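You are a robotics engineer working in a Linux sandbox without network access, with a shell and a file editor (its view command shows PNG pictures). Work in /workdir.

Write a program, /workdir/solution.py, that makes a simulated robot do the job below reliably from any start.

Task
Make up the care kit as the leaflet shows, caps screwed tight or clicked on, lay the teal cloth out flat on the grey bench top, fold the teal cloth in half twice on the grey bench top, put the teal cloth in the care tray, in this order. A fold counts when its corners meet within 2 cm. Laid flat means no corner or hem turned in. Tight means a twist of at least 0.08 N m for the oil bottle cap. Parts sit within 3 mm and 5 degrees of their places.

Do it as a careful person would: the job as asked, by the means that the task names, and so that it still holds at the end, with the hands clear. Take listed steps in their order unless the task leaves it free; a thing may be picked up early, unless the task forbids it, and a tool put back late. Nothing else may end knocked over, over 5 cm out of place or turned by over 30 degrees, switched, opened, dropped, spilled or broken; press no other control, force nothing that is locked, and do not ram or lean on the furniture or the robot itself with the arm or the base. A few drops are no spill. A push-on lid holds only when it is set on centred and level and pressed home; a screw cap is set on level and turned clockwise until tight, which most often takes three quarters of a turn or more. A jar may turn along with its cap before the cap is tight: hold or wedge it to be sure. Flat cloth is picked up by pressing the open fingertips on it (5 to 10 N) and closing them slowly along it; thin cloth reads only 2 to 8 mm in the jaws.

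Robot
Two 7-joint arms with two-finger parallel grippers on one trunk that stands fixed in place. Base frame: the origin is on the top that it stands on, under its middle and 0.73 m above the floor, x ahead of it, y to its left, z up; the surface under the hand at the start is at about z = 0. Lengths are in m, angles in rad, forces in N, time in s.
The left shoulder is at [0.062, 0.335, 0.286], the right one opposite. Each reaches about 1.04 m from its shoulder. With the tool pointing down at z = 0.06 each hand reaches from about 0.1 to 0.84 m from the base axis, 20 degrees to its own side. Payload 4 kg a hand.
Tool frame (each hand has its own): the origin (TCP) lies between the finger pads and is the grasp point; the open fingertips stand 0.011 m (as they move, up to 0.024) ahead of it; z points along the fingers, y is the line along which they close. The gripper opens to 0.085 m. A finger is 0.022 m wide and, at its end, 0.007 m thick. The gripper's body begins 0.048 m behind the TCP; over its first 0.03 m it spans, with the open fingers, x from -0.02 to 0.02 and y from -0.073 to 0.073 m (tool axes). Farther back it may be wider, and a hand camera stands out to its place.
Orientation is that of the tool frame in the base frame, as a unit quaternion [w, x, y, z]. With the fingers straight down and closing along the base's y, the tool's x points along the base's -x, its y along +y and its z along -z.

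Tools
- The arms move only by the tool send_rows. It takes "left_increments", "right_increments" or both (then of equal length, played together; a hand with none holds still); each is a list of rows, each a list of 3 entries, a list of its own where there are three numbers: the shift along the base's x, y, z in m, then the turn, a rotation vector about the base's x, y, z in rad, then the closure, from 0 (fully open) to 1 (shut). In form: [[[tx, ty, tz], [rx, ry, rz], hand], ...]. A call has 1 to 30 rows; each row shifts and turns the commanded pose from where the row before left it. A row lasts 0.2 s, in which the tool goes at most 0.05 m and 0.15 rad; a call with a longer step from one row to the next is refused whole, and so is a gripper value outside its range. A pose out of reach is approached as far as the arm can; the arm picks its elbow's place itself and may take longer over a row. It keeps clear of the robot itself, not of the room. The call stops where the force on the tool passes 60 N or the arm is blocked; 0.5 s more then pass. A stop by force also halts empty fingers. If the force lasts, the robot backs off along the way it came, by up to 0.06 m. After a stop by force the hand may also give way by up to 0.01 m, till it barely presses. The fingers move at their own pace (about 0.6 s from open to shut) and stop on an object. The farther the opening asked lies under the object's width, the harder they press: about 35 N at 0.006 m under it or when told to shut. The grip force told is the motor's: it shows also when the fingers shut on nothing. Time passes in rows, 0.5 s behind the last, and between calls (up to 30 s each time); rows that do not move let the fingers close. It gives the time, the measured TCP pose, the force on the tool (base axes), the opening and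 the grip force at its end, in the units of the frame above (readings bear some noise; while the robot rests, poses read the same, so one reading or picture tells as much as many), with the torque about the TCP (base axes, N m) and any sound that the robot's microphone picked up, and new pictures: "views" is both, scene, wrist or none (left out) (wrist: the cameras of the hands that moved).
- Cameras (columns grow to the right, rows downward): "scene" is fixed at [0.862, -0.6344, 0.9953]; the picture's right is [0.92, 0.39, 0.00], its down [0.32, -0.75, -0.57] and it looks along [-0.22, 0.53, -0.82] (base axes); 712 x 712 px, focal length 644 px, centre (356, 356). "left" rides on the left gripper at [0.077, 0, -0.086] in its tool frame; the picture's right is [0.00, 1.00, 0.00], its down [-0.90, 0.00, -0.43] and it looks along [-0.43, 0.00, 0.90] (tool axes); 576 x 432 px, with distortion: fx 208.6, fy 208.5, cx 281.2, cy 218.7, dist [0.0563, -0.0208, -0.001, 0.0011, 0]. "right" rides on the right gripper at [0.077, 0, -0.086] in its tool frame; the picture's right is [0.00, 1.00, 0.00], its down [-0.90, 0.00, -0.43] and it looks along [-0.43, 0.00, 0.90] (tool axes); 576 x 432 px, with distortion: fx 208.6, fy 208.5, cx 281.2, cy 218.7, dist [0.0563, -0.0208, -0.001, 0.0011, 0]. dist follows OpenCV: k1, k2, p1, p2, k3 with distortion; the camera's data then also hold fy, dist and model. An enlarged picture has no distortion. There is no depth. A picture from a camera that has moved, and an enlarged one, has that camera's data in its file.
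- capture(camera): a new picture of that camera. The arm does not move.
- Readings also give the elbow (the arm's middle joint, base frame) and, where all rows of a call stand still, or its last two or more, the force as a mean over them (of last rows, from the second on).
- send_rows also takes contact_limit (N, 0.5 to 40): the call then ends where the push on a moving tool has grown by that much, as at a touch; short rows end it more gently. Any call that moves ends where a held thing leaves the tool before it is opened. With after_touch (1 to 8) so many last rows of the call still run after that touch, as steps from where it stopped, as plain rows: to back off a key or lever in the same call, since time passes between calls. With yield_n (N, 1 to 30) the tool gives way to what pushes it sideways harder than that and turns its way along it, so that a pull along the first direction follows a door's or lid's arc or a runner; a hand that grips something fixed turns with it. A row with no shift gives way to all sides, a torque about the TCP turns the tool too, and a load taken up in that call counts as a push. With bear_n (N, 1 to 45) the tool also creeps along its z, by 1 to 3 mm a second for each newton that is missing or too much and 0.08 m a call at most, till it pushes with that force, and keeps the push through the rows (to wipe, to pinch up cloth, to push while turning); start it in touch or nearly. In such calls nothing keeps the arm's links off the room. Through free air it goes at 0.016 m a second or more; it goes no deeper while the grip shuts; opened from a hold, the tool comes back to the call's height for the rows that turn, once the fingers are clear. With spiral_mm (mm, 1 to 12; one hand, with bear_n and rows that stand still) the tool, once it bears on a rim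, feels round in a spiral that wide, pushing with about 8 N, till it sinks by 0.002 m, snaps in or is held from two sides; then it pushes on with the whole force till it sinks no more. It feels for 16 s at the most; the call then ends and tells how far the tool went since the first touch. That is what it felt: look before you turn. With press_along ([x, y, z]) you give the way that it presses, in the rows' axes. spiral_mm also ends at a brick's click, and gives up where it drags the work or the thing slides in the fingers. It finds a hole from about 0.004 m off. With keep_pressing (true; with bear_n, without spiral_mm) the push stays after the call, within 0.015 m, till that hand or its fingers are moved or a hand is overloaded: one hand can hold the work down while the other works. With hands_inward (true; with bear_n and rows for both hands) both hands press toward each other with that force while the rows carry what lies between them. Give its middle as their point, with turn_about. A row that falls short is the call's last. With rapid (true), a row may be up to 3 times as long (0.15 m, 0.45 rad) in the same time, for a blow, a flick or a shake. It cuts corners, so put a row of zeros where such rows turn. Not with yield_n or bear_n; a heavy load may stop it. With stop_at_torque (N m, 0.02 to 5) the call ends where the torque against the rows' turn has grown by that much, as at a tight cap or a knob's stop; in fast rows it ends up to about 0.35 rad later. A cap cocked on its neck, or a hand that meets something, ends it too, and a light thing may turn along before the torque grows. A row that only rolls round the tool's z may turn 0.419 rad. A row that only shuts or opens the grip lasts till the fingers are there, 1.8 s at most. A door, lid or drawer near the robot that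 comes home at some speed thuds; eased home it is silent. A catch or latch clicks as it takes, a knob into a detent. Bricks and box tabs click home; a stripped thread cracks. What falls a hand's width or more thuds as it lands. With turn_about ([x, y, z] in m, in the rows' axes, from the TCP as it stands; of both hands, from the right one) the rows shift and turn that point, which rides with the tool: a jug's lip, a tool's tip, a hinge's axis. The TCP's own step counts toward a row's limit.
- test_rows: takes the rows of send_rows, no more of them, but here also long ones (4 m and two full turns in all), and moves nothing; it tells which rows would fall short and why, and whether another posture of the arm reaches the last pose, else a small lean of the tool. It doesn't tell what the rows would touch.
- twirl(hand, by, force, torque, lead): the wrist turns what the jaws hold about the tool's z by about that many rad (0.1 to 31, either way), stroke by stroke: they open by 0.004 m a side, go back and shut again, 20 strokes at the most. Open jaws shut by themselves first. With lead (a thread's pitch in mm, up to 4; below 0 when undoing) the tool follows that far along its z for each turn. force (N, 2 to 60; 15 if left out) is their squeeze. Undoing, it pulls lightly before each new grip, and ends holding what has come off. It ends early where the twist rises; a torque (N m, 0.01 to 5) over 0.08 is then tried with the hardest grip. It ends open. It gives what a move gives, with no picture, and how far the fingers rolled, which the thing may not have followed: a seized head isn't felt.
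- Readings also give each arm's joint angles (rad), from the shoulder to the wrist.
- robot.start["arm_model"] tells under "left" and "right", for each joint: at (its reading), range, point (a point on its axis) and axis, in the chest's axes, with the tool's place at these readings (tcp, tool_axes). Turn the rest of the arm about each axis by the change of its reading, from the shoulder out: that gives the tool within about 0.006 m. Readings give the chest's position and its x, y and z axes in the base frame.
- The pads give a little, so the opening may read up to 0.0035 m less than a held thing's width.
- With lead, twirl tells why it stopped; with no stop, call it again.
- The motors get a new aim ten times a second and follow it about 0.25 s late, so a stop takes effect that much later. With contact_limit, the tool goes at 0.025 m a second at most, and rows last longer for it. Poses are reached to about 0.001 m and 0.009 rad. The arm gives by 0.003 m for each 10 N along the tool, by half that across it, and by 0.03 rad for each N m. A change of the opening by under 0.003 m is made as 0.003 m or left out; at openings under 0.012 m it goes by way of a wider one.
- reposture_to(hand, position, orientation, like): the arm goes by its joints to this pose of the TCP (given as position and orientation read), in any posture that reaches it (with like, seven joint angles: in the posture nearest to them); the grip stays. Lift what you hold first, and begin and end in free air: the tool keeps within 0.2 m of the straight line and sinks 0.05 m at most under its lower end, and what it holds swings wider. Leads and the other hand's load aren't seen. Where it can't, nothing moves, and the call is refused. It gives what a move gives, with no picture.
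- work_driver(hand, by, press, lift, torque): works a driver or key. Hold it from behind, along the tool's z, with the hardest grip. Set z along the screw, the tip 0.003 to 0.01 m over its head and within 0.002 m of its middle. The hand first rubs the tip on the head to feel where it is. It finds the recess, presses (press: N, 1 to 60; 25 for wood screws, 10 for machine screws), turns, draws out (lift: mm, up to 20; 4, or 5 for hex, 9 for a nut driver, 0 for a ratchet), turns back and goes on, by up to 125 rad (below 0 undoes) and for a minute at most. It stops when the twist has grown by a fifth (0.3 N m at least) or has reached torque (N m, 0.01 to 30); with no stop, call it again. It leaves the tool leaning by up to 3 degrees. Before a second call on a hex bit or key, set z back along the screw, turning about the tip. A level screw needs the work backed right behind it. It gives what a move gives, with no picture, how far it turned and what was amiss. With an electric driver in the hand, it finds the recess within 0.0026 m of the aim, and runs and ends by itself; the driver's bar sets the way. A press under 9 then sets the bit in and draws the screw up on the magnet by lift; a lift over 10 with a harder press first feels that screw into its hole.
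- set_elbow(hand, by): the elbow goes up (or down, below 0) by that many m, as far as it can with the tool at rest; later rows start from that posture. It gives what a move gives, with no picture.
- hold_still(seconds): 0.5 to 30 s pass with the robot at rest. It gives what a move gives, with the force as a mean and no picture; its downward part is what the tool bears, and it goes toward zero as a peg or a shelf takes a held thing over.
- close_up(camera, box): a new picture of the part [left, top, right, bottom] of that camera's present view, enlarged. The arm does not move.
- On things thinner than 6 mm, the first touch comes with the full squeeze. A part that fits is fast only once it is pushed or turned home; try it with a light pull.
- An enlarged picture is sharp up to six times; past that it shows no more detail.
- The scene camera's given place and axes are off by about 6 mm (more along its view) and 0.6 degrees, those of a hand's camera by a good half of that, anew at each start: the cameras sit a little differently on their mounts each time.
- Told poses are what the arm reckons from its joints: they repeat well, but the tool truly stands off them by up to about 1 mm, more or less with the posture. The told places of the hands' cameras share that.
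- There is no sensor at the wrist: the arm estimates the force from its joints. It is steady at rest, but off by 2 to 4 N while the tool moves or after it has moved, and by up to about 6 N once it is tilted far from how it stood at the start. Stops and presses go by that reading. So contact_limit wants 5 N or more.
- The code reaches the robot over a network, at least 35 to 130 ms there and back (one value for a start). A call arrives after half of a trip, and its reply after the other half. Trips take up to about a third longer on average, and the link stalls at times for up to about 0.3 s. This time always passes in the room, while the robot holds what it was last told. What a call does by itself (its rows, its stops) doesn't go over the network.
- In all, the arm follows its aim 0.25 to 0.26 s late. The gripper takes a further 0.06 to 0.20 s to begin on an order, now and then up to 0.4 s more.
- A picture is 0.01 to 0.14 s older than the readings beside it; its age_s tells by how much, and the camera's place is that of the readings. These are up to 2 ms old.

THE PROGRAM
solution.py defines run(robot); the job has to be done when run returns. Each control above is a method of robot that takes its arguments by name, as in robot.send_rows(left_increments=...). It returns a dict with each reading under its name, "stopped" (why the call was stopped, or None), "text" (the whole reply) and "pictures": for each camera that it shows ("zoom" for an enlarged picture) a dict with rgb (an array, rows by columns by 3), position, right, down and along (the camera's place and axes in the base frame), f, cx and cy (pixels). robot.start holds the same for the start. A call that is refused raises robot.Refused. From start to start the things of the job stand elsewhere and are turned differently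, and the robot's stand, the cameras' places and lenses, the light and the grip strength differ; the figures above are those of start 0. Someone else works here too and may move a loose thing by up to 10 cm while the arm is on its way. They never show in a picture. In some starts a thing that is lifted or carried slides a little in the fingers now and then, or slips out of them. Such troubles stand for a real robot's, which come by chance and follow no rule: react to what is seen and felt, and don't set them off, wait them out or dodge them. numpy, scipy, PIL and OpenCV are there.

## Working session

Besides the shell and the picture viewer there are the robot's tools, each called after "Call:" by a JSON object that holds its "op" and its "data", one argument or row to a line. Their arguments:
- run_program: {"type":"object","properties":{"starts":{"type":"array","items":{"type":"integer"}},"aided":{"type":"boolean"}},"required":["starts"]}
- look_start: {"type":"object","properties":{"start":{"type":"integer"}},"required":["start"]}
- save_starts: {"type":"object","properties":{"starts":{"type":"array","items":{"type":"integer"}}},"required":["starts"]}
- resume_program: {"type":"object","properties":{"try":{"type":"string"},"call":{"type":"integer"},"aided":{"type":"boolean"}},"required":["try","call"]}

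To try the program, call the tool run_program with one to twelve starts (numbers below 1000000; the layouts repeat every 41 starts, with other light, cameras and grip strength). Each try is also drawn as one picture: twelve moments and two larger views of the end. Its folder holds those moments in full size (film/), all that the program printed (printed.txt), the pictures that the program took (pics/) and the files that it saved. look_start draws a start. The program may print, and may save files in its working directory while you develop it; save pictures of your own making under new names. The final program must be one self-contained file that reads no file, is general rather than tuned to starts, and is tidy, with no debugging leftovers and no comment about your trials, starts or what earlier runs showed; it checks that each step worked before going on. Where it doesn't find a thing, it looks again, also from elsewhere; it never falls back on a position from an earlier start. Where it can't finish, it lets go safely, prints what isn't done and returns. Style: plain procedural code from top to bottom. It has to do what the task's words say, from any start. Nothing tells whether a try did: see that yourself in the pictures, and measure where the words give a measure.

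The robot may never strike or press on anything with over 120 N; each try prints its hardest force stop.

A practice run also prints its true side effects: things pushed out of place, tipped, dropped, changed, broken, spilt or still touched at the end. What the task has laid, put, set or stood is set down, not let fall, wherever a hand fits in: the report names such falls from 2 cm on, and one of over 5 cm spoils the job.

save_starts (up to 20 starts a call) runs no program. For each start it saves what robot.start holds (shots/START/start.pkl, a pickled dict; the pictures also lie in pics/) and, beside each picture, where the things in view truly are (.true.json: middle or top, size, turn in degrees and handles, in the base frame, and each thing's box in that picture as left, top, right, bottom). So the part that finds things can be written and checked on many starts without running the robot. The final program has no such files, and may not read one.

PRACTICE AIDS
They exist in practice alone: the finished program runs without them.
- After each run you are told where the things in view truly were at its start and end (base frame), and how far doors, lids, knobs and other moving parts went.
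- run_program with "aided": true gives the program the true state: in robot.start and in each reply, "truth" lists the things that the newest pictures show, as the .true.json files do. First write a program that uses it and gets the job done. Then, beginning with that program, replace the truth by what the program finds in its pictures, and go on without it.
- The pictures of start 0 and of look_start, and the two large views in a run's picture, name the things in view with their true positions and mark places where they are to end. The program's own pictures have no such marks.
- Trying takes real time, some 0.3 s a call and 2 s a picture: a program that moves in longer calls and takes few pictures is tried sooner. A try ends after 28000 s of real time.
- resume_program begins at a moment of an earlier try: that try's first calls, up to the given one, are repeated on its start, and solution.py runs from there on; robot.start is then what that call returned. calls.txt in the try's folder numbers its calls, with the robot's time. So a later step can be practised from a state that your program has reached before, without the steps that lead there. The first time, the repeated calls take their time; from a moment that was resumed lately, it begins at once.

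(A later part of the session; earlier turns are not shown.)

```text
truly, at the end (base frame, m): care tray middle [0.523, 0.292, 0.015], turned 89.0 degrees; beeswax tin middle [0.426, 0.35, 0.026], turned 104.0 degrees; wood soap bottle middle [0.427, 0.288, 0.052], turned 88.0 degrees; worktop oil bottle middle [0.425, 0.23, 0.059], turned 90.0 degrees; oil bottle cap middle [0.425, 0.23, 0.107], turned 93.0 degrees; soap bottle cap middle [0.427, 0.288, 0.095], turned 77.0 degrees; beeswax tin lid middle [0.426, 0.35, 0.043], turned 33.0 degrees; teal cloth middle [0.53, -0.022, 0.003], its own corners [[0.4, 0.108, 0.01], [0.631, 0.089, 0.001], [0.678, -0.166, 0.001], [0.393, -0.164, 0.001]], 92% lying open; grey bench top top [0.34, 0.113, 0.0], turned 90.0 degrees; care tray top [0.558, 0.291, 0.006], turned 89.0 degrees; care goods board middle [0.56, 0.5, 0.004], turned 90.0 degrees; beige shorts middle [0.217, 0.555, 0.037], its own corners (two of the hem, then the upper outer ends) [[0.226, 0.606, 0.005], [0.107, 0.599, 0.005], [0.094, 0.49, 0.009], [0.244, 0.465, 0.007]], the middle of its top edge [0.139, 0.536, 0.005], 19% lying open; laser bracket middle [0.76, 0.723, 0.311], slid to -0.0 (shut 0.0, open 0.16); clothes tub middle [0.205, 0.561, 0.03], turned -180.0 degrees
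truly, parts that move: laser bracket slides from 0 (shut) to 160 (open) mm: -0 at the start, -0 to -0 on the way, -0 at the end; laser pole crank turns from 0 (shut) to 2880 (open) degrees: -0 at the start, -0 to -0 on the way, -0 at the end; spares carton right bottom flap turns from 90 (shut) to 0 (open) degrees: -0 at the start, -0 to -0 on the way, -0 at the end; spares carton back bottom flap turns from 90 (shut) to 0 (open) degrees: 0 at the start, 0 to 0 on the way, 0 at the end; spares carton front bottom flap turns from 90 (shut) to 0 (open) degrees: 0 at the start, 0 to 0 on the way, 0 at the end; spares carton left bottom flap turns from 90 (shut) to 0 (open) degrees: 0 at the start, 0 to 0 on the way, 0 at the end
Not done: fold the cloth and put it in the tray ().

start 49: the program ran to its end; ended at 1290 s after 610 calls; force stops 0; side effects: none; picture: runs/038_start49/film.png
truly, at the start (base frame, m): care tray middle [0.539, 0.219, 0.015], turned 31.0 degrees; beeswax tin middle [0.681, 0.454, 0.028], turned -71.0 degrees; wood soap bottle middle [0.605, 0.364, 0.018], turned 179.0 degrees; worktop oil bottle middle [0.476, 0.464, 0.061], turned 90.0 degrees; oil bottle cap middle [0.464, 0.522, 0.017], turned 176.0 degrees; soap bottle cap middle [0.562, 0.613, 0.01], turned -135.0 degrees; beeswax tin lid middle [0.637, 0.571, 0.013], turned -73.0 degrees; teal cloth middle [0.568, 0.038, 0.03], its own corners [[0.606, -0.071, 0.001], [0.582, 0.052, 0.001], [0.492, 0.162, 0.007], [0.615, 0.039, 0.02]], 19% lying open; grey bench top top [0.34, 0.113, 0.0], turned 90.0 degrees; care tray top [0.557, 0.189, 0.006], turned 31.0 degrees; worktop care leaflet middle [0.26, 0.112, 0.133], turned 90.0 degrees; care goods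 board middle [0.56, 0.5, 0.004], turned 90.0 degrees; beige shorts middle [0.217, 0.555, 0.037], its own corners (two of the hem, then the upper outer ends) [[0.226, 0.606, 0.005], [0.107, 0.599, 0.005], [0.094, 0.49, 0.009], [0.244, 0.465, 0.007]], the middle of its top edge [0.139, 0.536, 0.005], 19% lying open; clothes tub middle [0.205, 0.561, 0.03], turned -180.0 degrees
truly, at the end (base frame, m): care tray middle [0.536, 0.22, 0.015], turned 31.0 degrees; beeswax tin middle [0.536, 0.333, 0.026], turned 27.0 degrees; wood soap bottle middle [0.483, 0.3, 0.052], turned -178.0 degrees; worktop oil bottle middle [0.431, 0.27, 0.059], turned -148.0 degrees; oil bottle cap middle [0.431, 0.27, 0.107], turned 148.0 degrees; soap bottle cap middle [0.483, 0.3, 0.095], turned 138.0 degrees; beeswax tin lid middle [0.536, 0.333, 0.043], turned -103.0 degrees; teal cloth middle [0.583, -0.164, 0.002], its own corners [[0.437, -0.306, 0.001], [0.708, -0.277, 0.011], [0.722, -0.015, 0.008], [0.438, -0.024, 0.005]], 95% lying open; grey bench top top [0.34, 0.113, 0.0], turned 90.0 degrees; care tray top [0.554, 0.19, 0.006], turned 31.0 degrees; care goods board middle [0.56, 0.5, 0.004], turned 90.0 degrees; beige shorts middle [0.217, 0.555, 0.037], its own corners (two of the hem, then the upper outer ends) [[0.226, 0.606, 0.005], [0.107, 0.599, 0.005], [0.094, 0.49, 0.009], [0.244, 0.465, 0.007]], the middle of its top edge [0.139, 0.536, 0.005], 19% lying open; laser bracket middle [0.76, 0.723, 0.311], slid to -0.0 (shut 0.0, open 0.16); clothes tub middle [0.205, 0.561, 0.03], turned -180.0 degrees
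truly, parts that move: laser bracket slides from 0 (shut) to 160 (open) mm: -0 at the start, -0 to -0 on the way, -0 at the end; laser pole crank turns from 0 (shut) to 2880 (open) degrees: -0 at the start, -0 to -0 on the way, -0 at the end; blue quick clamp release tab slides from 0 (shut) to 4 (open) mm: -0 at the start, -0 to -0 on the way, -0 at the end; blue quick clamp sliding jaw slides from 0 (shut) to 120 (open) mm: 70 at the start, 70 to 70 on the way, 70 at the end
Not done: fold the cloth and put it in the tray ().

start 50: the program ran to its end; ended at 976 s after 486 calls; force stops 0; side effects: none; picture: runs/038_start50/film.png
truly, at the start (base frame, m): care tray middle [0.555, 0.289, 0.015], turned 91.0 degrees; beeswax tin middle [0.591, 0.459, 0.028], turned 144.0 degrees; wood soap bottle middle [0.654, 0.535, 0.054], turned -179.0 degrees; worktop oil bottle middle [0.4, 0.446, 0.055], turned 111.0 degrees; oil bottle cap middle [0.515, 0.481, 0.017], turned -146.0 degrees; soap bottle cap middle [0.56, 0.538, 0.018], turned 90.0 degrees; beeswax tin lid middle [0.575, 0.616, 0.007], turned -131.0 degrees; teal cloth middle [0.511, 0.011, 0.019], its own corners [[0.533, -0.102, 0.001], [0.51, 0.001, 0.001], [0.423, 0.113, 0.001], [0.561, -0.009, 0.024]], 21% lying open; grey bench top top [0.34, 0.113, 0.0], turned 90.0 degrees; care tray top [0.59, 0.29, 0.006], turned 91.0 degrees; care goods board middle [0.56, 0.5, 0.004], turned 90.0 degrees; worktop care leaflet middle [0.26, 0.112, 0.133], turned 90.0 degrees; laser bracket middle [0.76, 0.723, 0.311], slid to -0.0 (shut 0.0, open 0.16); beige shorts middle [0.217, 0.555, 0.037], its own corners (two of the hem, then the upper outer ends) [[0.226, 0.606, 0.005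], [0.106, 0.599, 0.005], [0.093, 0.49, 0.009], [0.243, 0.465, 0.007]], the middle of its top edge [0.138, 0.537, 0.005], 19% lying open; clothes tub middle [0.204, 0.561, 0.03], turned 180.0 degrees; blue quick clamp release tab middle [0.507, 0.941, 0.163], slid to -0.0 (shut 0.0, open 0.004)
truly, at the end (base frame, m): care tray middle [0.559, 0.288, 0.015], turned 91.0 degrees; beeswax tin middle [0.461, 0.345, 0.026], turned 95.0 degrees; wood soap bottle middle [0.462, 0.281, 0.052], turned 92.0 degrees; worktop oil bottle middle [0.463, 0.223, 0.059], turned 90.0 degrees; oil bottle cap middle [0.463, 0.223, 0.107], turned -146.0 degrees; soap bottle cap middle [0.462, 0.281, 0.095], turned 93.0 degrees; beeswax tin lid middle [0.461, 0.345, 0.043], turned -143.0 degrees; teal cloth middle [0.608, 0.275, 0.013], its own corners [[0.659, 0.199, 0.014], [0.661, 0.204, 0.014], [0.676, 0.208, 0.012], [0.654, 0.2, 0.012]], 25% lying open; grey bench top top [0.34, 0.113, 0.0], turned 90.0 degrees; care tray top [0.594, 0.288, 0.006], turned 91.0 degrees; care goods board middle [0.56, 0.5, 0.004], turned 90.0 degrees; laser bracket middle [0.76, 0.723, 0.311], slid to -0.0 (shut 0.0, open 0.16); beige shorts middle [0.216, 0.555, 0.037], its own corners (two of the hem, then the upper outer ends) [[0.226, 0.606, 0.005], [0.106, 0.599, 0.005], [0.093, 0.49, 0.009], [0.243, 0.465, 0.007]], the middle of its top edge [0.138, 0.537, 0.005], 19% lying open
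truly, parts that move: laser bracket slides from 0 (shut) to 160 (open) mm: -0 at the start, -0 to -0 on the way, -0 at the end; blue quick clamp release tab slides from 0 (shut) to 4 (open) mm: -0 at the start, -0 to -0 on the way, -0 at the end; laser pole crank turns from 0 (shut) to 2880 (open) degrees: -0 at the start, -0 to -0 on the way, -0 at the end; blue quick clamp sliding jaw slides from 0 (shut) to 120 (open) mm: 70 at the start, 70 to 70 on the way, 70 at the end
The kit is made up, and the cloth lies folded in the tray.

start 52: the program ran to its end; ended at 1506 s after 756 calls; force stops 0; side effects: none; picture: runs/038_start52/film.png
truly, at the start (base frame, m): care tray middle [0.52, 0.302, 0.015], turned 89.0 degrees; beeswax tin middle [0.644, 0.468, 0.028], turned 90.0 degrees; wood soap bottle middle [0.527, 0.443, 0.054], turned 24.0 degrees; worktop oil bottle middle [0.466, 0.451, 0.061], turned -93.0 degrees; oil bottle cap middle [0.454, 0.559, 0.017], turned 8.0 degrees; soap bottle cap middle [0.549, 0.511, 0.018], turned 104.0 degrees; beeswax tin lid middle [0.527, 0.619, 0.007], turned -61.0 degrees; teal cloth middle [0.523, -0.009, 0.018], its own corners [[0.571, -0.114, 0.001], [0.532, -0.025, 0.003], [0.434, 0.071, 0.001], [0.485, -0.029, 0.001]], 22% lying open; grey bench top top [0.34, 0.113, 0.0], turned 90.0 degrees; care tray top [0.555, 0.301, 0.006], turned 89.0 degrees; worktop care leaflet middle [0.26, 0.112, 0.133], turned 90.0 degrees; care goods board middle [0.56, 0.5, 0.004], turned 90.0 degrees; beige shorts middle [0.217, 0.555, 0.037], its own corners (two of the hem, then the upper outer ends) [[0.226, 0.606, 0.005], [0.107, 0.599, 0.005], [0.094, 0.49, 0.009], [0.244, 0.465, 0.007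]], the middle of its top edge [0.139, 0.536, 0.005], 19% lying open; clothes tub middle [0.205, 0.561, 0.03], turned -180.0 degrees; laser bracket middle [0.76, 0.723, 0.311], slid to -0.0 (shut 0.0, open 0.16); organiser base middle [0.435, 0.333, -0.144], turned 90.0 degrees
truly, at the end (base frame, m): care tray middle [0.52, 0.302, 0.015], turned 89.0 degrees; beeswax tin middle [0.425, 0.364, 0.026], turned 83.0 degrees; wood soap bottle middle [0.424, 0.3, 0.052], turned 67.0 degrees; worktop oil bottle middle [0.422, 0.24, 0.059], turned 89.0 degrees; oil bottle cap middle [0.422, 0.24, 0.107], turned 11.0 degrees; soap bottle cap middle [0.424, 0.3, 0.095], turned 101.0 degrees; beeswax tin lid middle [0.425, 0.364, 0.043], turned -61.0 degrees; teal cloth middle [0.603, -0.094, 0.002], its own corners [[0.75, 0.052, -0.002], [0.463, 0.053, 0.007], [0.457, -0.235, 0.001], [0.727, -0.225, 0.021]], 97% lying open; grey bench top top [0.34, 0.113, 0.0], turned 90.0 degrees; care tray top [0.555, 0.301, 0.006], turned 89.0 degrees; care goods board middle [0.56, 0.5, 0.004], turned 90.0 degrees; beige shorts middle [0.217, 0.555, 0.037], its own corners (two of the hem, then the upper outer ends) [[0.226, 0.606, 0.005], [0.107, 0.599, 0.005], [0.094, 0.49, 0.009], [0.244, 0.465, 0.007]], the middle of its top edge [0.139, 0.536, 0.005], 19% lying open; laser bracket middle [0.76, 0.723, 0.311], slid to -0.0 (shut 0.0, open 0.16); clothes tub middle [0.205, 0.561, 0.03], turned -180.0 degrees
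truly, parts that move: laser bracket slides from 0 (shut) to 160 (open) mm: -0 at the start, -0 to -0 on the way, -0 at the end; laser pole crank turns from 0 (shut) to 2880 (open) degrees: -0 at the start, -0 to -0 on the way, -0 at the end; spares carton right bottom flap turns from 90 (shut) to 0 (open) degrees: -0 at the start, -0 to -0 on the way, -0 at the end; spares carton back bottom flap turns from 90 (shut) to 0 (open) degrees: 0 at the start, 0 to 0 on the way, 0 at the end; spares carton front bottom flap turns from 90 (shut) to 0 (open) degrees: 0 at the start, 0 to 0 on the way, 0 at the end; spares carton left bottom flap turns from 90 (shut) to 0 (open) degrees: 0 at the start, 0 to 0 on the way, 0 at the end
Not done: fold the cloth and put it in the tray ().

start 54: the program ran to its end; ended at 692 s after 364 calls; force stops 0; side effects: none; picture: runs/038_start54/film.png
truly, at the start (base frame, m): care tray middle [0.547, 0.239, 0.015], turned -6.0 degrees; beeswax tin middle [0.655, 0.446, 0.028], turned -129.0 degrees; wood soap bottle middle [0.538, 0.443, 0.054], turned -13.0 degrees; worktop oil bottle middle [0.475, 0.48, 0.061], turned 153.0 degrees; oil bottle cap middle [0.467, 0.572, 0.014], turned -67.0 degrees; soap bottle cap middle [0.545, 0.548, 0.018], turned -145.0 degrees; beeswax tin lid middle [0.613, 0.582, 0.011], turned -4.0 degrees; teal cloth middle [0.588, 0.032, 0.022], its own corners [[0.641, -0.058, 0.001], [0.612, 0.039, 0.001], [0.487, 0.11, 0.001], [0.633, 0.023, 0.045]], 16% lying open; grey bench top top [0.34, 0.113, 0.0], turned 90.0 degrees; care tray top [0.543, 0.204, 0.006], turned -6.0 degrees; worktop care leaflet middle [0.26, 0.112, 0.133], turned 90.0 degrees; care goods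 board middle [0.56, 0.5, 0.004], turned 90.0 degrees; beige shorts middle [0.217, 0.555, 0.037], its own corners (two of the hem, then the upper outer ends) [[0.226, 0.606, 0.005], [0.107, 0.599, 0.005], [0.094, 0.49, 0.009], [0.244, 0.465, 0.007]], the middle of its top edge [0.139, 0.536, 0.005], 19% lying open; clothes tub middle [0.205, 0.561, 0.03], turned -180.0 degrees; laser bracket middle [0.76, 0.723, 0.311], slid to -0.0 (shut 0.0, open 0.16)
truly, at the end (base frame, m): care tray middle [0.548, 0.239, 0.015], turned -6.0 degrees; beeswax tin middle [0.616, 0.329, 0.026], turned -2.0 degrees; wood soap bottle middle [0.554, 0.336, 0.052], turned -60.0 degrees; worktop oil bottle middle [0.495, 0.343, 0.059], turned 174.0 degrees; oil bottle cap middle [0.495, 0.343, 0.107], turned 10.0 degrees; soap bottle cap middle [0.554, 0.336, 0.095], turned -135.0 degrees; beeswax tin lid middle [0.616, 0.329, 0.043], turned -98.0 degrees; teal cloth middle [0.546, 0.198, 0.009], its own corners [[0.606, 0.117, 0.009], [0.605, 0.115, 0.007], [0.599, 0.128, 0.007], [0.601, 0.129, 0.007]], 26% lying open; grey bench top top [0.34, 0.113, 0.0], turned 90.0 degrees; care tray top [0.544, 0.204, 0.006], turned -6.0 degrees; care goods board middle [0.56, 0.5, 0.004], turned 90.0 degrees; laser bracket middle [0.76, 0.723, 0.311], slid to -0.0 (shut 0.0, open 0.16); beige shorts middle [0.217, 0.555, 0.037], its own corners (two of the hem, then the upper outer ends) [[0.226, 0.606, 0.005], [0.107, 0.599, 0.005], [0.094, 0.49, 0.009], [0.244, 0.465, 0.007]], the middle of its top edge [0.139, 0.536, 0.005], 19% lying open
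truly, parts that move: laser bracket slides from 0 (shut) to 160 (open) mm: -0 at the start, -0 to -0 on the way, -0 at the end; laser pole crank turns from 0 (shut) to 2880 (open) degrees: -0 at the start, -0 to -0 on the way, -0 at the end; blue quick clamp release tab slides from 0 (shut) to 4 (open) mm: -0 at the start, -0 to -0 on the way, -0 at the end; blue quick clamp sliding jaw slides from 0 (shut) to 120 (open) mm: 70 at the start, 70 to 70 on the way, 70 at the end; pilot drill battery release button slides from 0 (shut) to 4 (open) mm: -0 at the start, -0 to -0 on the way, -0 at the end
The kit is made up, and the cloth lies folded in the tray.

start 60: the program ran to its end; ended at 1329 s after 649 calls; force stops 0; side effects: none; picture: runs/038_start60/film.png
truly, at the start (base frame, m): care tray middle [0.55, 0.252, 0.015], turned 68.0 degrees; beeswax tin middle [0.68, 0.455, 0.028], turned 34.0 degrees; wood soap bottle middle [0.579, 0.461, 0.054], turned 91.0 degrees; worktop oil bottle middle [0.459, 0.472, 0.061], turned 150.0 degrees; oil bottle cap middle [0.494, 0.534, 0.017], turned 91.0 degrees; soap bottle cap middle [0.524, 0.617, 0.01], turned 47.0 degrees; beeswax tin lid middle [0.616, 0.617, 0.007], turned 44.0 degrees; teal cloth middle [0.513, 0.008, 0.017], its own corners [[0.561, -0.107, 0.003], [0.548, -0.006, 0.001], [0.413, 0.085, 0.001], [0.501, -0.027, 0.025]], 22% lying open; grey bench top top [0.34, 0.113, 0.0], turned 90.0 degrees; care tray top [0.582, 0.239, 0.006], turned 68.0 degrees; worktop care leaflet middle [0.26, 0.112, 0.133], turned 90.0 degrees; care goods board middle [0.579, 0.497, 0.004], turned 91.0 degrees; laser bracket middle [0.76, 0.723, 0.311], slid to -0.0 (shut 0.0, open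 0.16); beige shorts middle [0.217, 0.555, 0.037], its own corners (two of the hem, then the upper outer ends) [[0.226, 0.606, 0.005], [0.107, 0.599, 0.005], [0.094, 0.49, 0.009], [0.244, 0.465, 0.007]], the middle of its top edge [0.139, 0.536, 0.005], 19% lying open; clothes tub middle [0.205, 0.561, 0.03], turned -180.0 degrees
truly, at the end (base frame, m): care tray middle [0.541, 0.244, 0.015], turned 65.0 degrees; beeswax tin middle [0.478, 0.338, 0.026], turned 64.0 degrees; wood soap bottle middle [0.451, 0.28, 0.052], turned 64.0 degrees; worktop oil bottle middle [0.426, 0.227, 0.059], turned -115.0 degrees; oil bottle cap middle [0.426, 0.227, 0.107], turned 8.0 degrees; soap bottle cap middle [0.451, 0.28, 0.095], turned 36.0 degrees; beeswax tin lid middle [0.478, 0.338, 0.043], turned 8.0 degrees; teal cloth middle [0.448, -0.163, 0.012], its own corners [[0.439, -0.043, 0.035], [0.588, -0.094, 0.002], [0.461, -0.283, 0.002], [0.426, -0.267, 0.031]], 36% lying open; grey bench top top [0.34, 0.113, 0.0], turned 90.0 degrees; care tray top [0.573, 0.229, 0.006], turned 65.0 degrees; care goods board middle [0.579, 0.497, 0.004], turned 91.0 degrees; beige shorts middle [0.217, 0.555, 0.037], its own corners (two of the hem, then the upper outer ends) [[0.226, 0.606, 0.005], [0.107, 0.599, 0.005], [0.094, 0.49, 0.009], [0.244, 0.465, 0.007]], the middle of its top edge [0.139, 0.536, 0.005], 19% lying open; laser bracket middle [0.76, 0.723, 0.311], slid to -0.0 (shut 0.0, open 0.16); clothes tub middle [0.205, 0.561, 0.03], turned -180.0 degrees
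truly, parts that move: laser bracket slides from 0 (shut) to 160 (open) mm: -0 at the start, -0 to -0 on the way, -0 at the end; laser pole crank turns from 0 (shut) to 2880 (open) degrees: -0 at the start, -0 to -0 on the way, -0 at the end; blue quick clamp release tab slides from 0 (shut) to 4 (open) mm: -0 at the start, -0 to -0 on the way, -0 at the end; blue quick clamp sliding jaw slides from 0 (shut) to 120 (open) mm: 70 at the start, 70 to 70 on the way, 70 at the end
Not done: fold the cloth and put it in the tray ().

start 65: the program ran to its end; ended at 1391 s after 709 calls; force stops 0; side effects: none; picture: runs/038_start65/film.png
truly, at the start (base frame, m): care tray middle [0.524, 0.286, 0.015], turned 85.0 degrees; beeswax tin middle [0.697, 0.475, 0.026], turned 95.0 degrees; wood soap bottle middle [0.456, 0.439, 0.054], turned -171.0 degrees; worktop oil bottle middle [0.494, 0.522, 0.061], turned -53.0 degrees; oil bottle cap middle [0.69, 0.539, 0.015], turned 134.0 degrees; soap bottle cap middle [0.542, 0.608, 0.01], turned -150.0 degrees; beeswax tin lid middle [0.623, 0.621, 0.007], turned 36.0 degrees; teal cloth middle [0.536, 0.016, 0.016], its own corners [[0.536, -0.131, 0.005], [0.548, 0.0, 0.001], [0.451, 0.134, 0.001], [0.618, 0.06, 0.001]], 27% lying open; grey bench top top [0.34, 0.113, 0.0], turned 90.0 degrees; care tray top [0.559, 0.283, 0.006], turned 85.0 degrees; worktop care leaflet middle [0.26, 0.112, 0.133], turned 90.0 degrees; care goods board middle [0.56, 0.5, 0.004], turned 90.0 degrees; beige shorts middle [0.217, 0.555, 0.037], its own corners (two of the hem, then the upper outer ends) [[0.226, 0.606, 0.005], [0.107, 0.599, 0.005], [0.094, 0.49, 0.009], [0.244, 0.465, 0.007]], the middle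 of its top edge [0.139, 0.536, 0.005], 19% lying open; clothes tub middle [0.205, 0.561, 0.03], turned -180.0 degrees; laser bracket middle [0.76, 0.723, 0.311], slid to -0.0 (shut 0.0, open 0.16)
truly, at the end (base frame, m): care tray middle [0.522, 0.285, 0.015], turned 84.0 degrees; beeswax tin middle [0.432, 0.353, 0.026], turned 125.0 degrees; wood soap bottle middle [0.425, 0.29, 0.052], turned 81.0 degrees; worktop oil bottle middle [0.419, 0.232, 0.059], turned -94.0 degrees; oil bottle cap middle [0.419, 0.232, 0.107], turned 44.0 degrees; soap bottle cap middle [0.425, 0.29, 0.095], turned -153.0 degrees; beeswax tin lid middle [0.432, 0.353, 0.043], turned 14.0 degrees; teal cloth middle [0.441, -0.097, 0.012], its own corners [[0.428, -0.105, 0.007], [0.441, -0.034, 0.001], [0.365, -0.011, 0.006], [0.431, -0.066, 0.007]], 24% lying open; grey bench top top [0.34, 0.113, 0.0], turned 90.0 degrees; care tray top [0.557, 0.282, 0.006], turned 84.0 degrees; care goods board middle [0.56, 0.5, 0.004], turned 90.0 degrees; beige shorts middle [0.217, 0.555, 0.037], its own corners (two of the hem, then the upper outer ends) [[0.226, 0.606, 0.005], [0.107, 0.599, 0.005], [0.094, 0.49, 0.009], [0.244, 0.465, 0.007]], the middle of its top edge [0.139, 0.536, 0.005], 19% lying open; laser bracket middle [0.76, 0.723, 0.311], slid to -0.0 (shut 0.0, open 0.16); clothes tub middle [0.205, 0.561, 0.03], turned -180.0 degrees
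truly, parts that move: laser bracket slides from 0 (shut) to 160 (open) mm: -0 at the start, -0 to -0 on the way, -0 at the end; laser pole crank turns from 0 (shut) to 2880 (open) degrees: -0 at the start, -0 to -0 on the way, -0 at the end; blue quick clamp release tab slides from 0 (shut) to 4 (open) mm: -0 at the start, -0 to -0 on the way, -0 at the end; blue quick clamp sliding jaw slides from 0 (shut) to 120 (open) mm: 70 at the start, 70 to 70 on the way, 70 at the end
Not done: fold the cloth and put it in the tray ().

start 67: the program ran to its end; ended at 1278 s after 604 calls; force stops 0; side effects: none; picture: runs/038_start67/film.png
truly, at the start (base frame, m): care tray middle [0.557, 0.251, 0.015], turned 111.0 degrees; beeswax tin middle [0.644, 0.468, 0.028], turned 90.0 degrees; wood soap bottle middle [0.583, 0.468, 0.054], turned -97.0 degrees; worktop oil bottle middle [0.503, 0.47, 0.061], turned 69.0 degrees; oil bottle cap middle [0.429, 0.534, 0.014], turned -176.0 degrees; soap bottle cap middle [0.528, 0.614, 0.01], turned 112.0 degrees; beeswax tin lid middle [0.601, 0.578, 0.012], turned 122.0 degrees; teal cloth middle [0.528, -0.013, 0.019], its own corners [[0.578, -0.123, 0.002], [0.563, -0.021, 0.008], [0.41, 0.059, 0.001], [0.591, -0.011, 0.009]], 20% lying open; grey bench top top [0.34, 0.113, 0.0], turned 90.0 degrees; care tray top [0.59, 0.264, 0.006], turned 111.0 degrees; worktop care leaflet middle [0.26, 0.112, 0.133], turned 90.0 degrees; care goods board middle [0.56, 0.5, 0.004], turned 90.0 degrees; beige shorts middle [0.217, 0.555, 0.037], its own corners (two of the hem, then the upper outer ends) [[0.226, 0.606, 0.005], [0.107, 0.599, 0.005], [0.094, 0.49, 0.009], [0.244, 0.465, 0.007]], the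 middle of its top edge [0.139, 0.536, 0.005], 19% lying open; clothes tub middle [0.205, 0.561, 0.03], turned -180.0 degrees
truly, at the end (base frame, m): care tray middle [0.562, 0.248, 0.015], turned 108.0 degrees; beeswax tin middle [0.451, 0.272, 0.026], turned 110.0 degrees; wood soap bottle middle [0.471, 0.212, 0.052], turned 110.0 degrees; worktop oil bottle middle [0.489, 0.157, 0.059], turned -72.0 degrees; oil bottle cap middle [0.489, 0.157, 0.107], turned 100.0 degrees; soap bottle cap middle [0.471, 0.212, 0.095], turned 115.0 degrees; beeswax tin lid middle [0.451, 0.272, 0.043], turned 126.0 degrees; teal cloth middle [0.45, -0.087, 0.006], its own corners [[0.505, -0.274, 0.009], [0.58, -0.008, 0.011], [0.417, 0.082, 0.025], [0.438, -0.142, 0.001]], 62% lying open; grey bench top top [0.34, 0.113, 0.0], turned 90.0 degrees; care tray top [0.595, 0.259, 0.006], turned 108.0 degrees; care goods board middle [0.56, 0.5, 0.004], turned 90.0 degrees; beige shorts middle [0.217, 0.555, 0.037], its own corners (two of the hem, then the upper outer ends) [[0.226, 0.606, 0.005], [0.107, 0.599, 0.005], [0.094, 0.49, 0.009], [0.244, 0.465, 0.007]], the middle of its top edge [0.139, 0.536, 0.005], 19% lying open; laser bracket middle [0.76, 0.723, 0.311], slid to -0.0 (shut 0.0, open 0.16); clothes tub middle [0.205, 0.561, 0.03], turned -180.0 degrees
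truly, parts that move: laser bracket slides from 0 (shut) to 160 (open) mm: -0 at the start, -0 to -0 on the way, -0 at the end; laser pole crank turns from 0 (shut) to 2880 (open) degrees: -0 at the start, -0 to -0 on the way, -0 at the end; blue quick clamp release tab slides from 0 (shut) to 4 (open) mm: -0 at the start, -0 to -0 on the way, -0 at the end; pilot drill battery release button slides from 0 (shut) to 4 (open) mm: -0 at the start, -0 to -0 on the way, -0 at the end; blue quick clamp sliding jaw slides from 0 (shut) to 120 (open) mm: 70 at the start, 70 to 70 on the way, 70 at the end
Not done: fold the cloth and put it in the tray ().

start 68: the program ran to its end; ended at 1274 s after 648 calls; force stops 0; side effects: none; picture: runs/038_start68/film.png
truly, at the start (base frame, m): care tray middle [0.525, 0.299, 0.015], turned 91.0 degrees; beeswax tin middle [0.638, 0.474, 0.028], turned 92.0 degrees; wood soap bottle middle [0.554, 0.446, 0.054], turned 66.0 degrees; worktop oil bottle middle [0.395, 0.446, 0.055], turned -90.0 degrees; oil bottle cap middle [0.454, 0.517, 0.017], turned -179.0 degrees; soap bottle cap middle [0.517, 0.62, 0.01], turned 27.0 degrees; beeswax tin lid middle [0.588, 0.548, 0.015], turned -112.0 degrees; teal cloth middle [0.576, 0.046, 0.017], its own corners [[0.646, -0.047, 0.001], [0.607, 0.039, 0.003], [0.489, 0.127, 0.001], [0.509, -0.006, 0.001]], 27% lying open; grey bench top top [0.34, 0.112, 0.0], turned 90.0 degrees; care tray top [0.56, 0.3, 0.006], turned 91.0 degrees; worktop care leaflet middle [0.26, 0.112, 0.133], turned 90.0 degrees; care goods board middle [0.553, 0.503, 0.004], turned 92.0 degrees; beige shorts middle [0.216, 0.555, 0.037], its own corners (two of the hem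, then the upper outer ends) [[0.226, 0.606, 0.005], [0.105, 0.599, 0.005], [0.093, 0.49, 0.009], [0.243, 0.465, 0.007]], the middle of its top edge [0.138, 0.537, 0.005], 19% lying open; clothes tub middle [0.204, 0.561, 0.03], turned 180.0 degrees; laser bracket middle [0.76, 0.723, 0.311], slid to -0.0 (shut 0.0, open 0.16)
truly, at the end (base frame, m): care tray middle [0.523, 0.298, 0.015], turned 91.0 degrees; beeswax tin middle [0.426, 0.355, 0.026], turned 84.0 degrees; wood soap bottle middle [0.427, 0.291, 0.052], turned 89.0 degrees; worktop oil bottle middle [0.428, 0.233, 0.059], turned -88.0 degrees; oil bottle cap middle [0.428, 0.233, 0.107], turned -173.0 degrees; soap bottle cap middle [0.427, 0.291, 0.095], turned 30.0 degrees; beeswax tin lid middle [0.426, 0.355, 0.043], turned 176.0 degrees; teal cloth middle [0.614, -0.049, 0.006], its own corners [[0.579, -0.108, 0.001], [0.615, -0.144, 0.001], [0.456, 0.004, 0.001], [0.701, 0.134, 0.001]], 63% lying open; grey bench top top [0.34, 0.112, 0.0], turned 90.0 degrees; care tray top [0.558, 0.299, 0.006], turned 91.0 degrees; care goods board middle [0.553, 0.503, 0.004], turned 92.0 degrees; beige shorts middle [0.216, 0.555, 0.037], its own corners (two of the hem, then the upper outer ends) [[0.226, 0.606, 0.005], [0.105, 0.599, 0.005], [0.093, 0.49, 0.009], [0.243, 0.465, 0.007]], the middle of its top edge [0.138, 0.537, 0.005], 19% lying open; laser bracket middle [0.76, 0.723, 0.311], slid to -0.0 (shut 0.0, open 0.16); clothes tub middle [0.204, 0.561, 0.03], turned 180.0 degrees
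truly, parts that move: laser bracket slides from 0 (shut) to 160 (open) mm: -0 at the start, -0 to -0 on the way, -0 at the end; laser pole crank turns from 0 (shut) to 2880 (open) degrees: -0 at the start, -0 to -0 on the way, -0 at the end; blue quick clamp release tab slides from 0 (shut) to 4 (open) mm: -0 at the start, -0 to -0 on the way, -0 at the end; blue quick clamp sliding jaw slides from 0 (shut) to 120 (open) mm: 70 at the start, 70 to 70 on the way, 70 at the end
Not done: fold the cloth and put it in the tray ().
```

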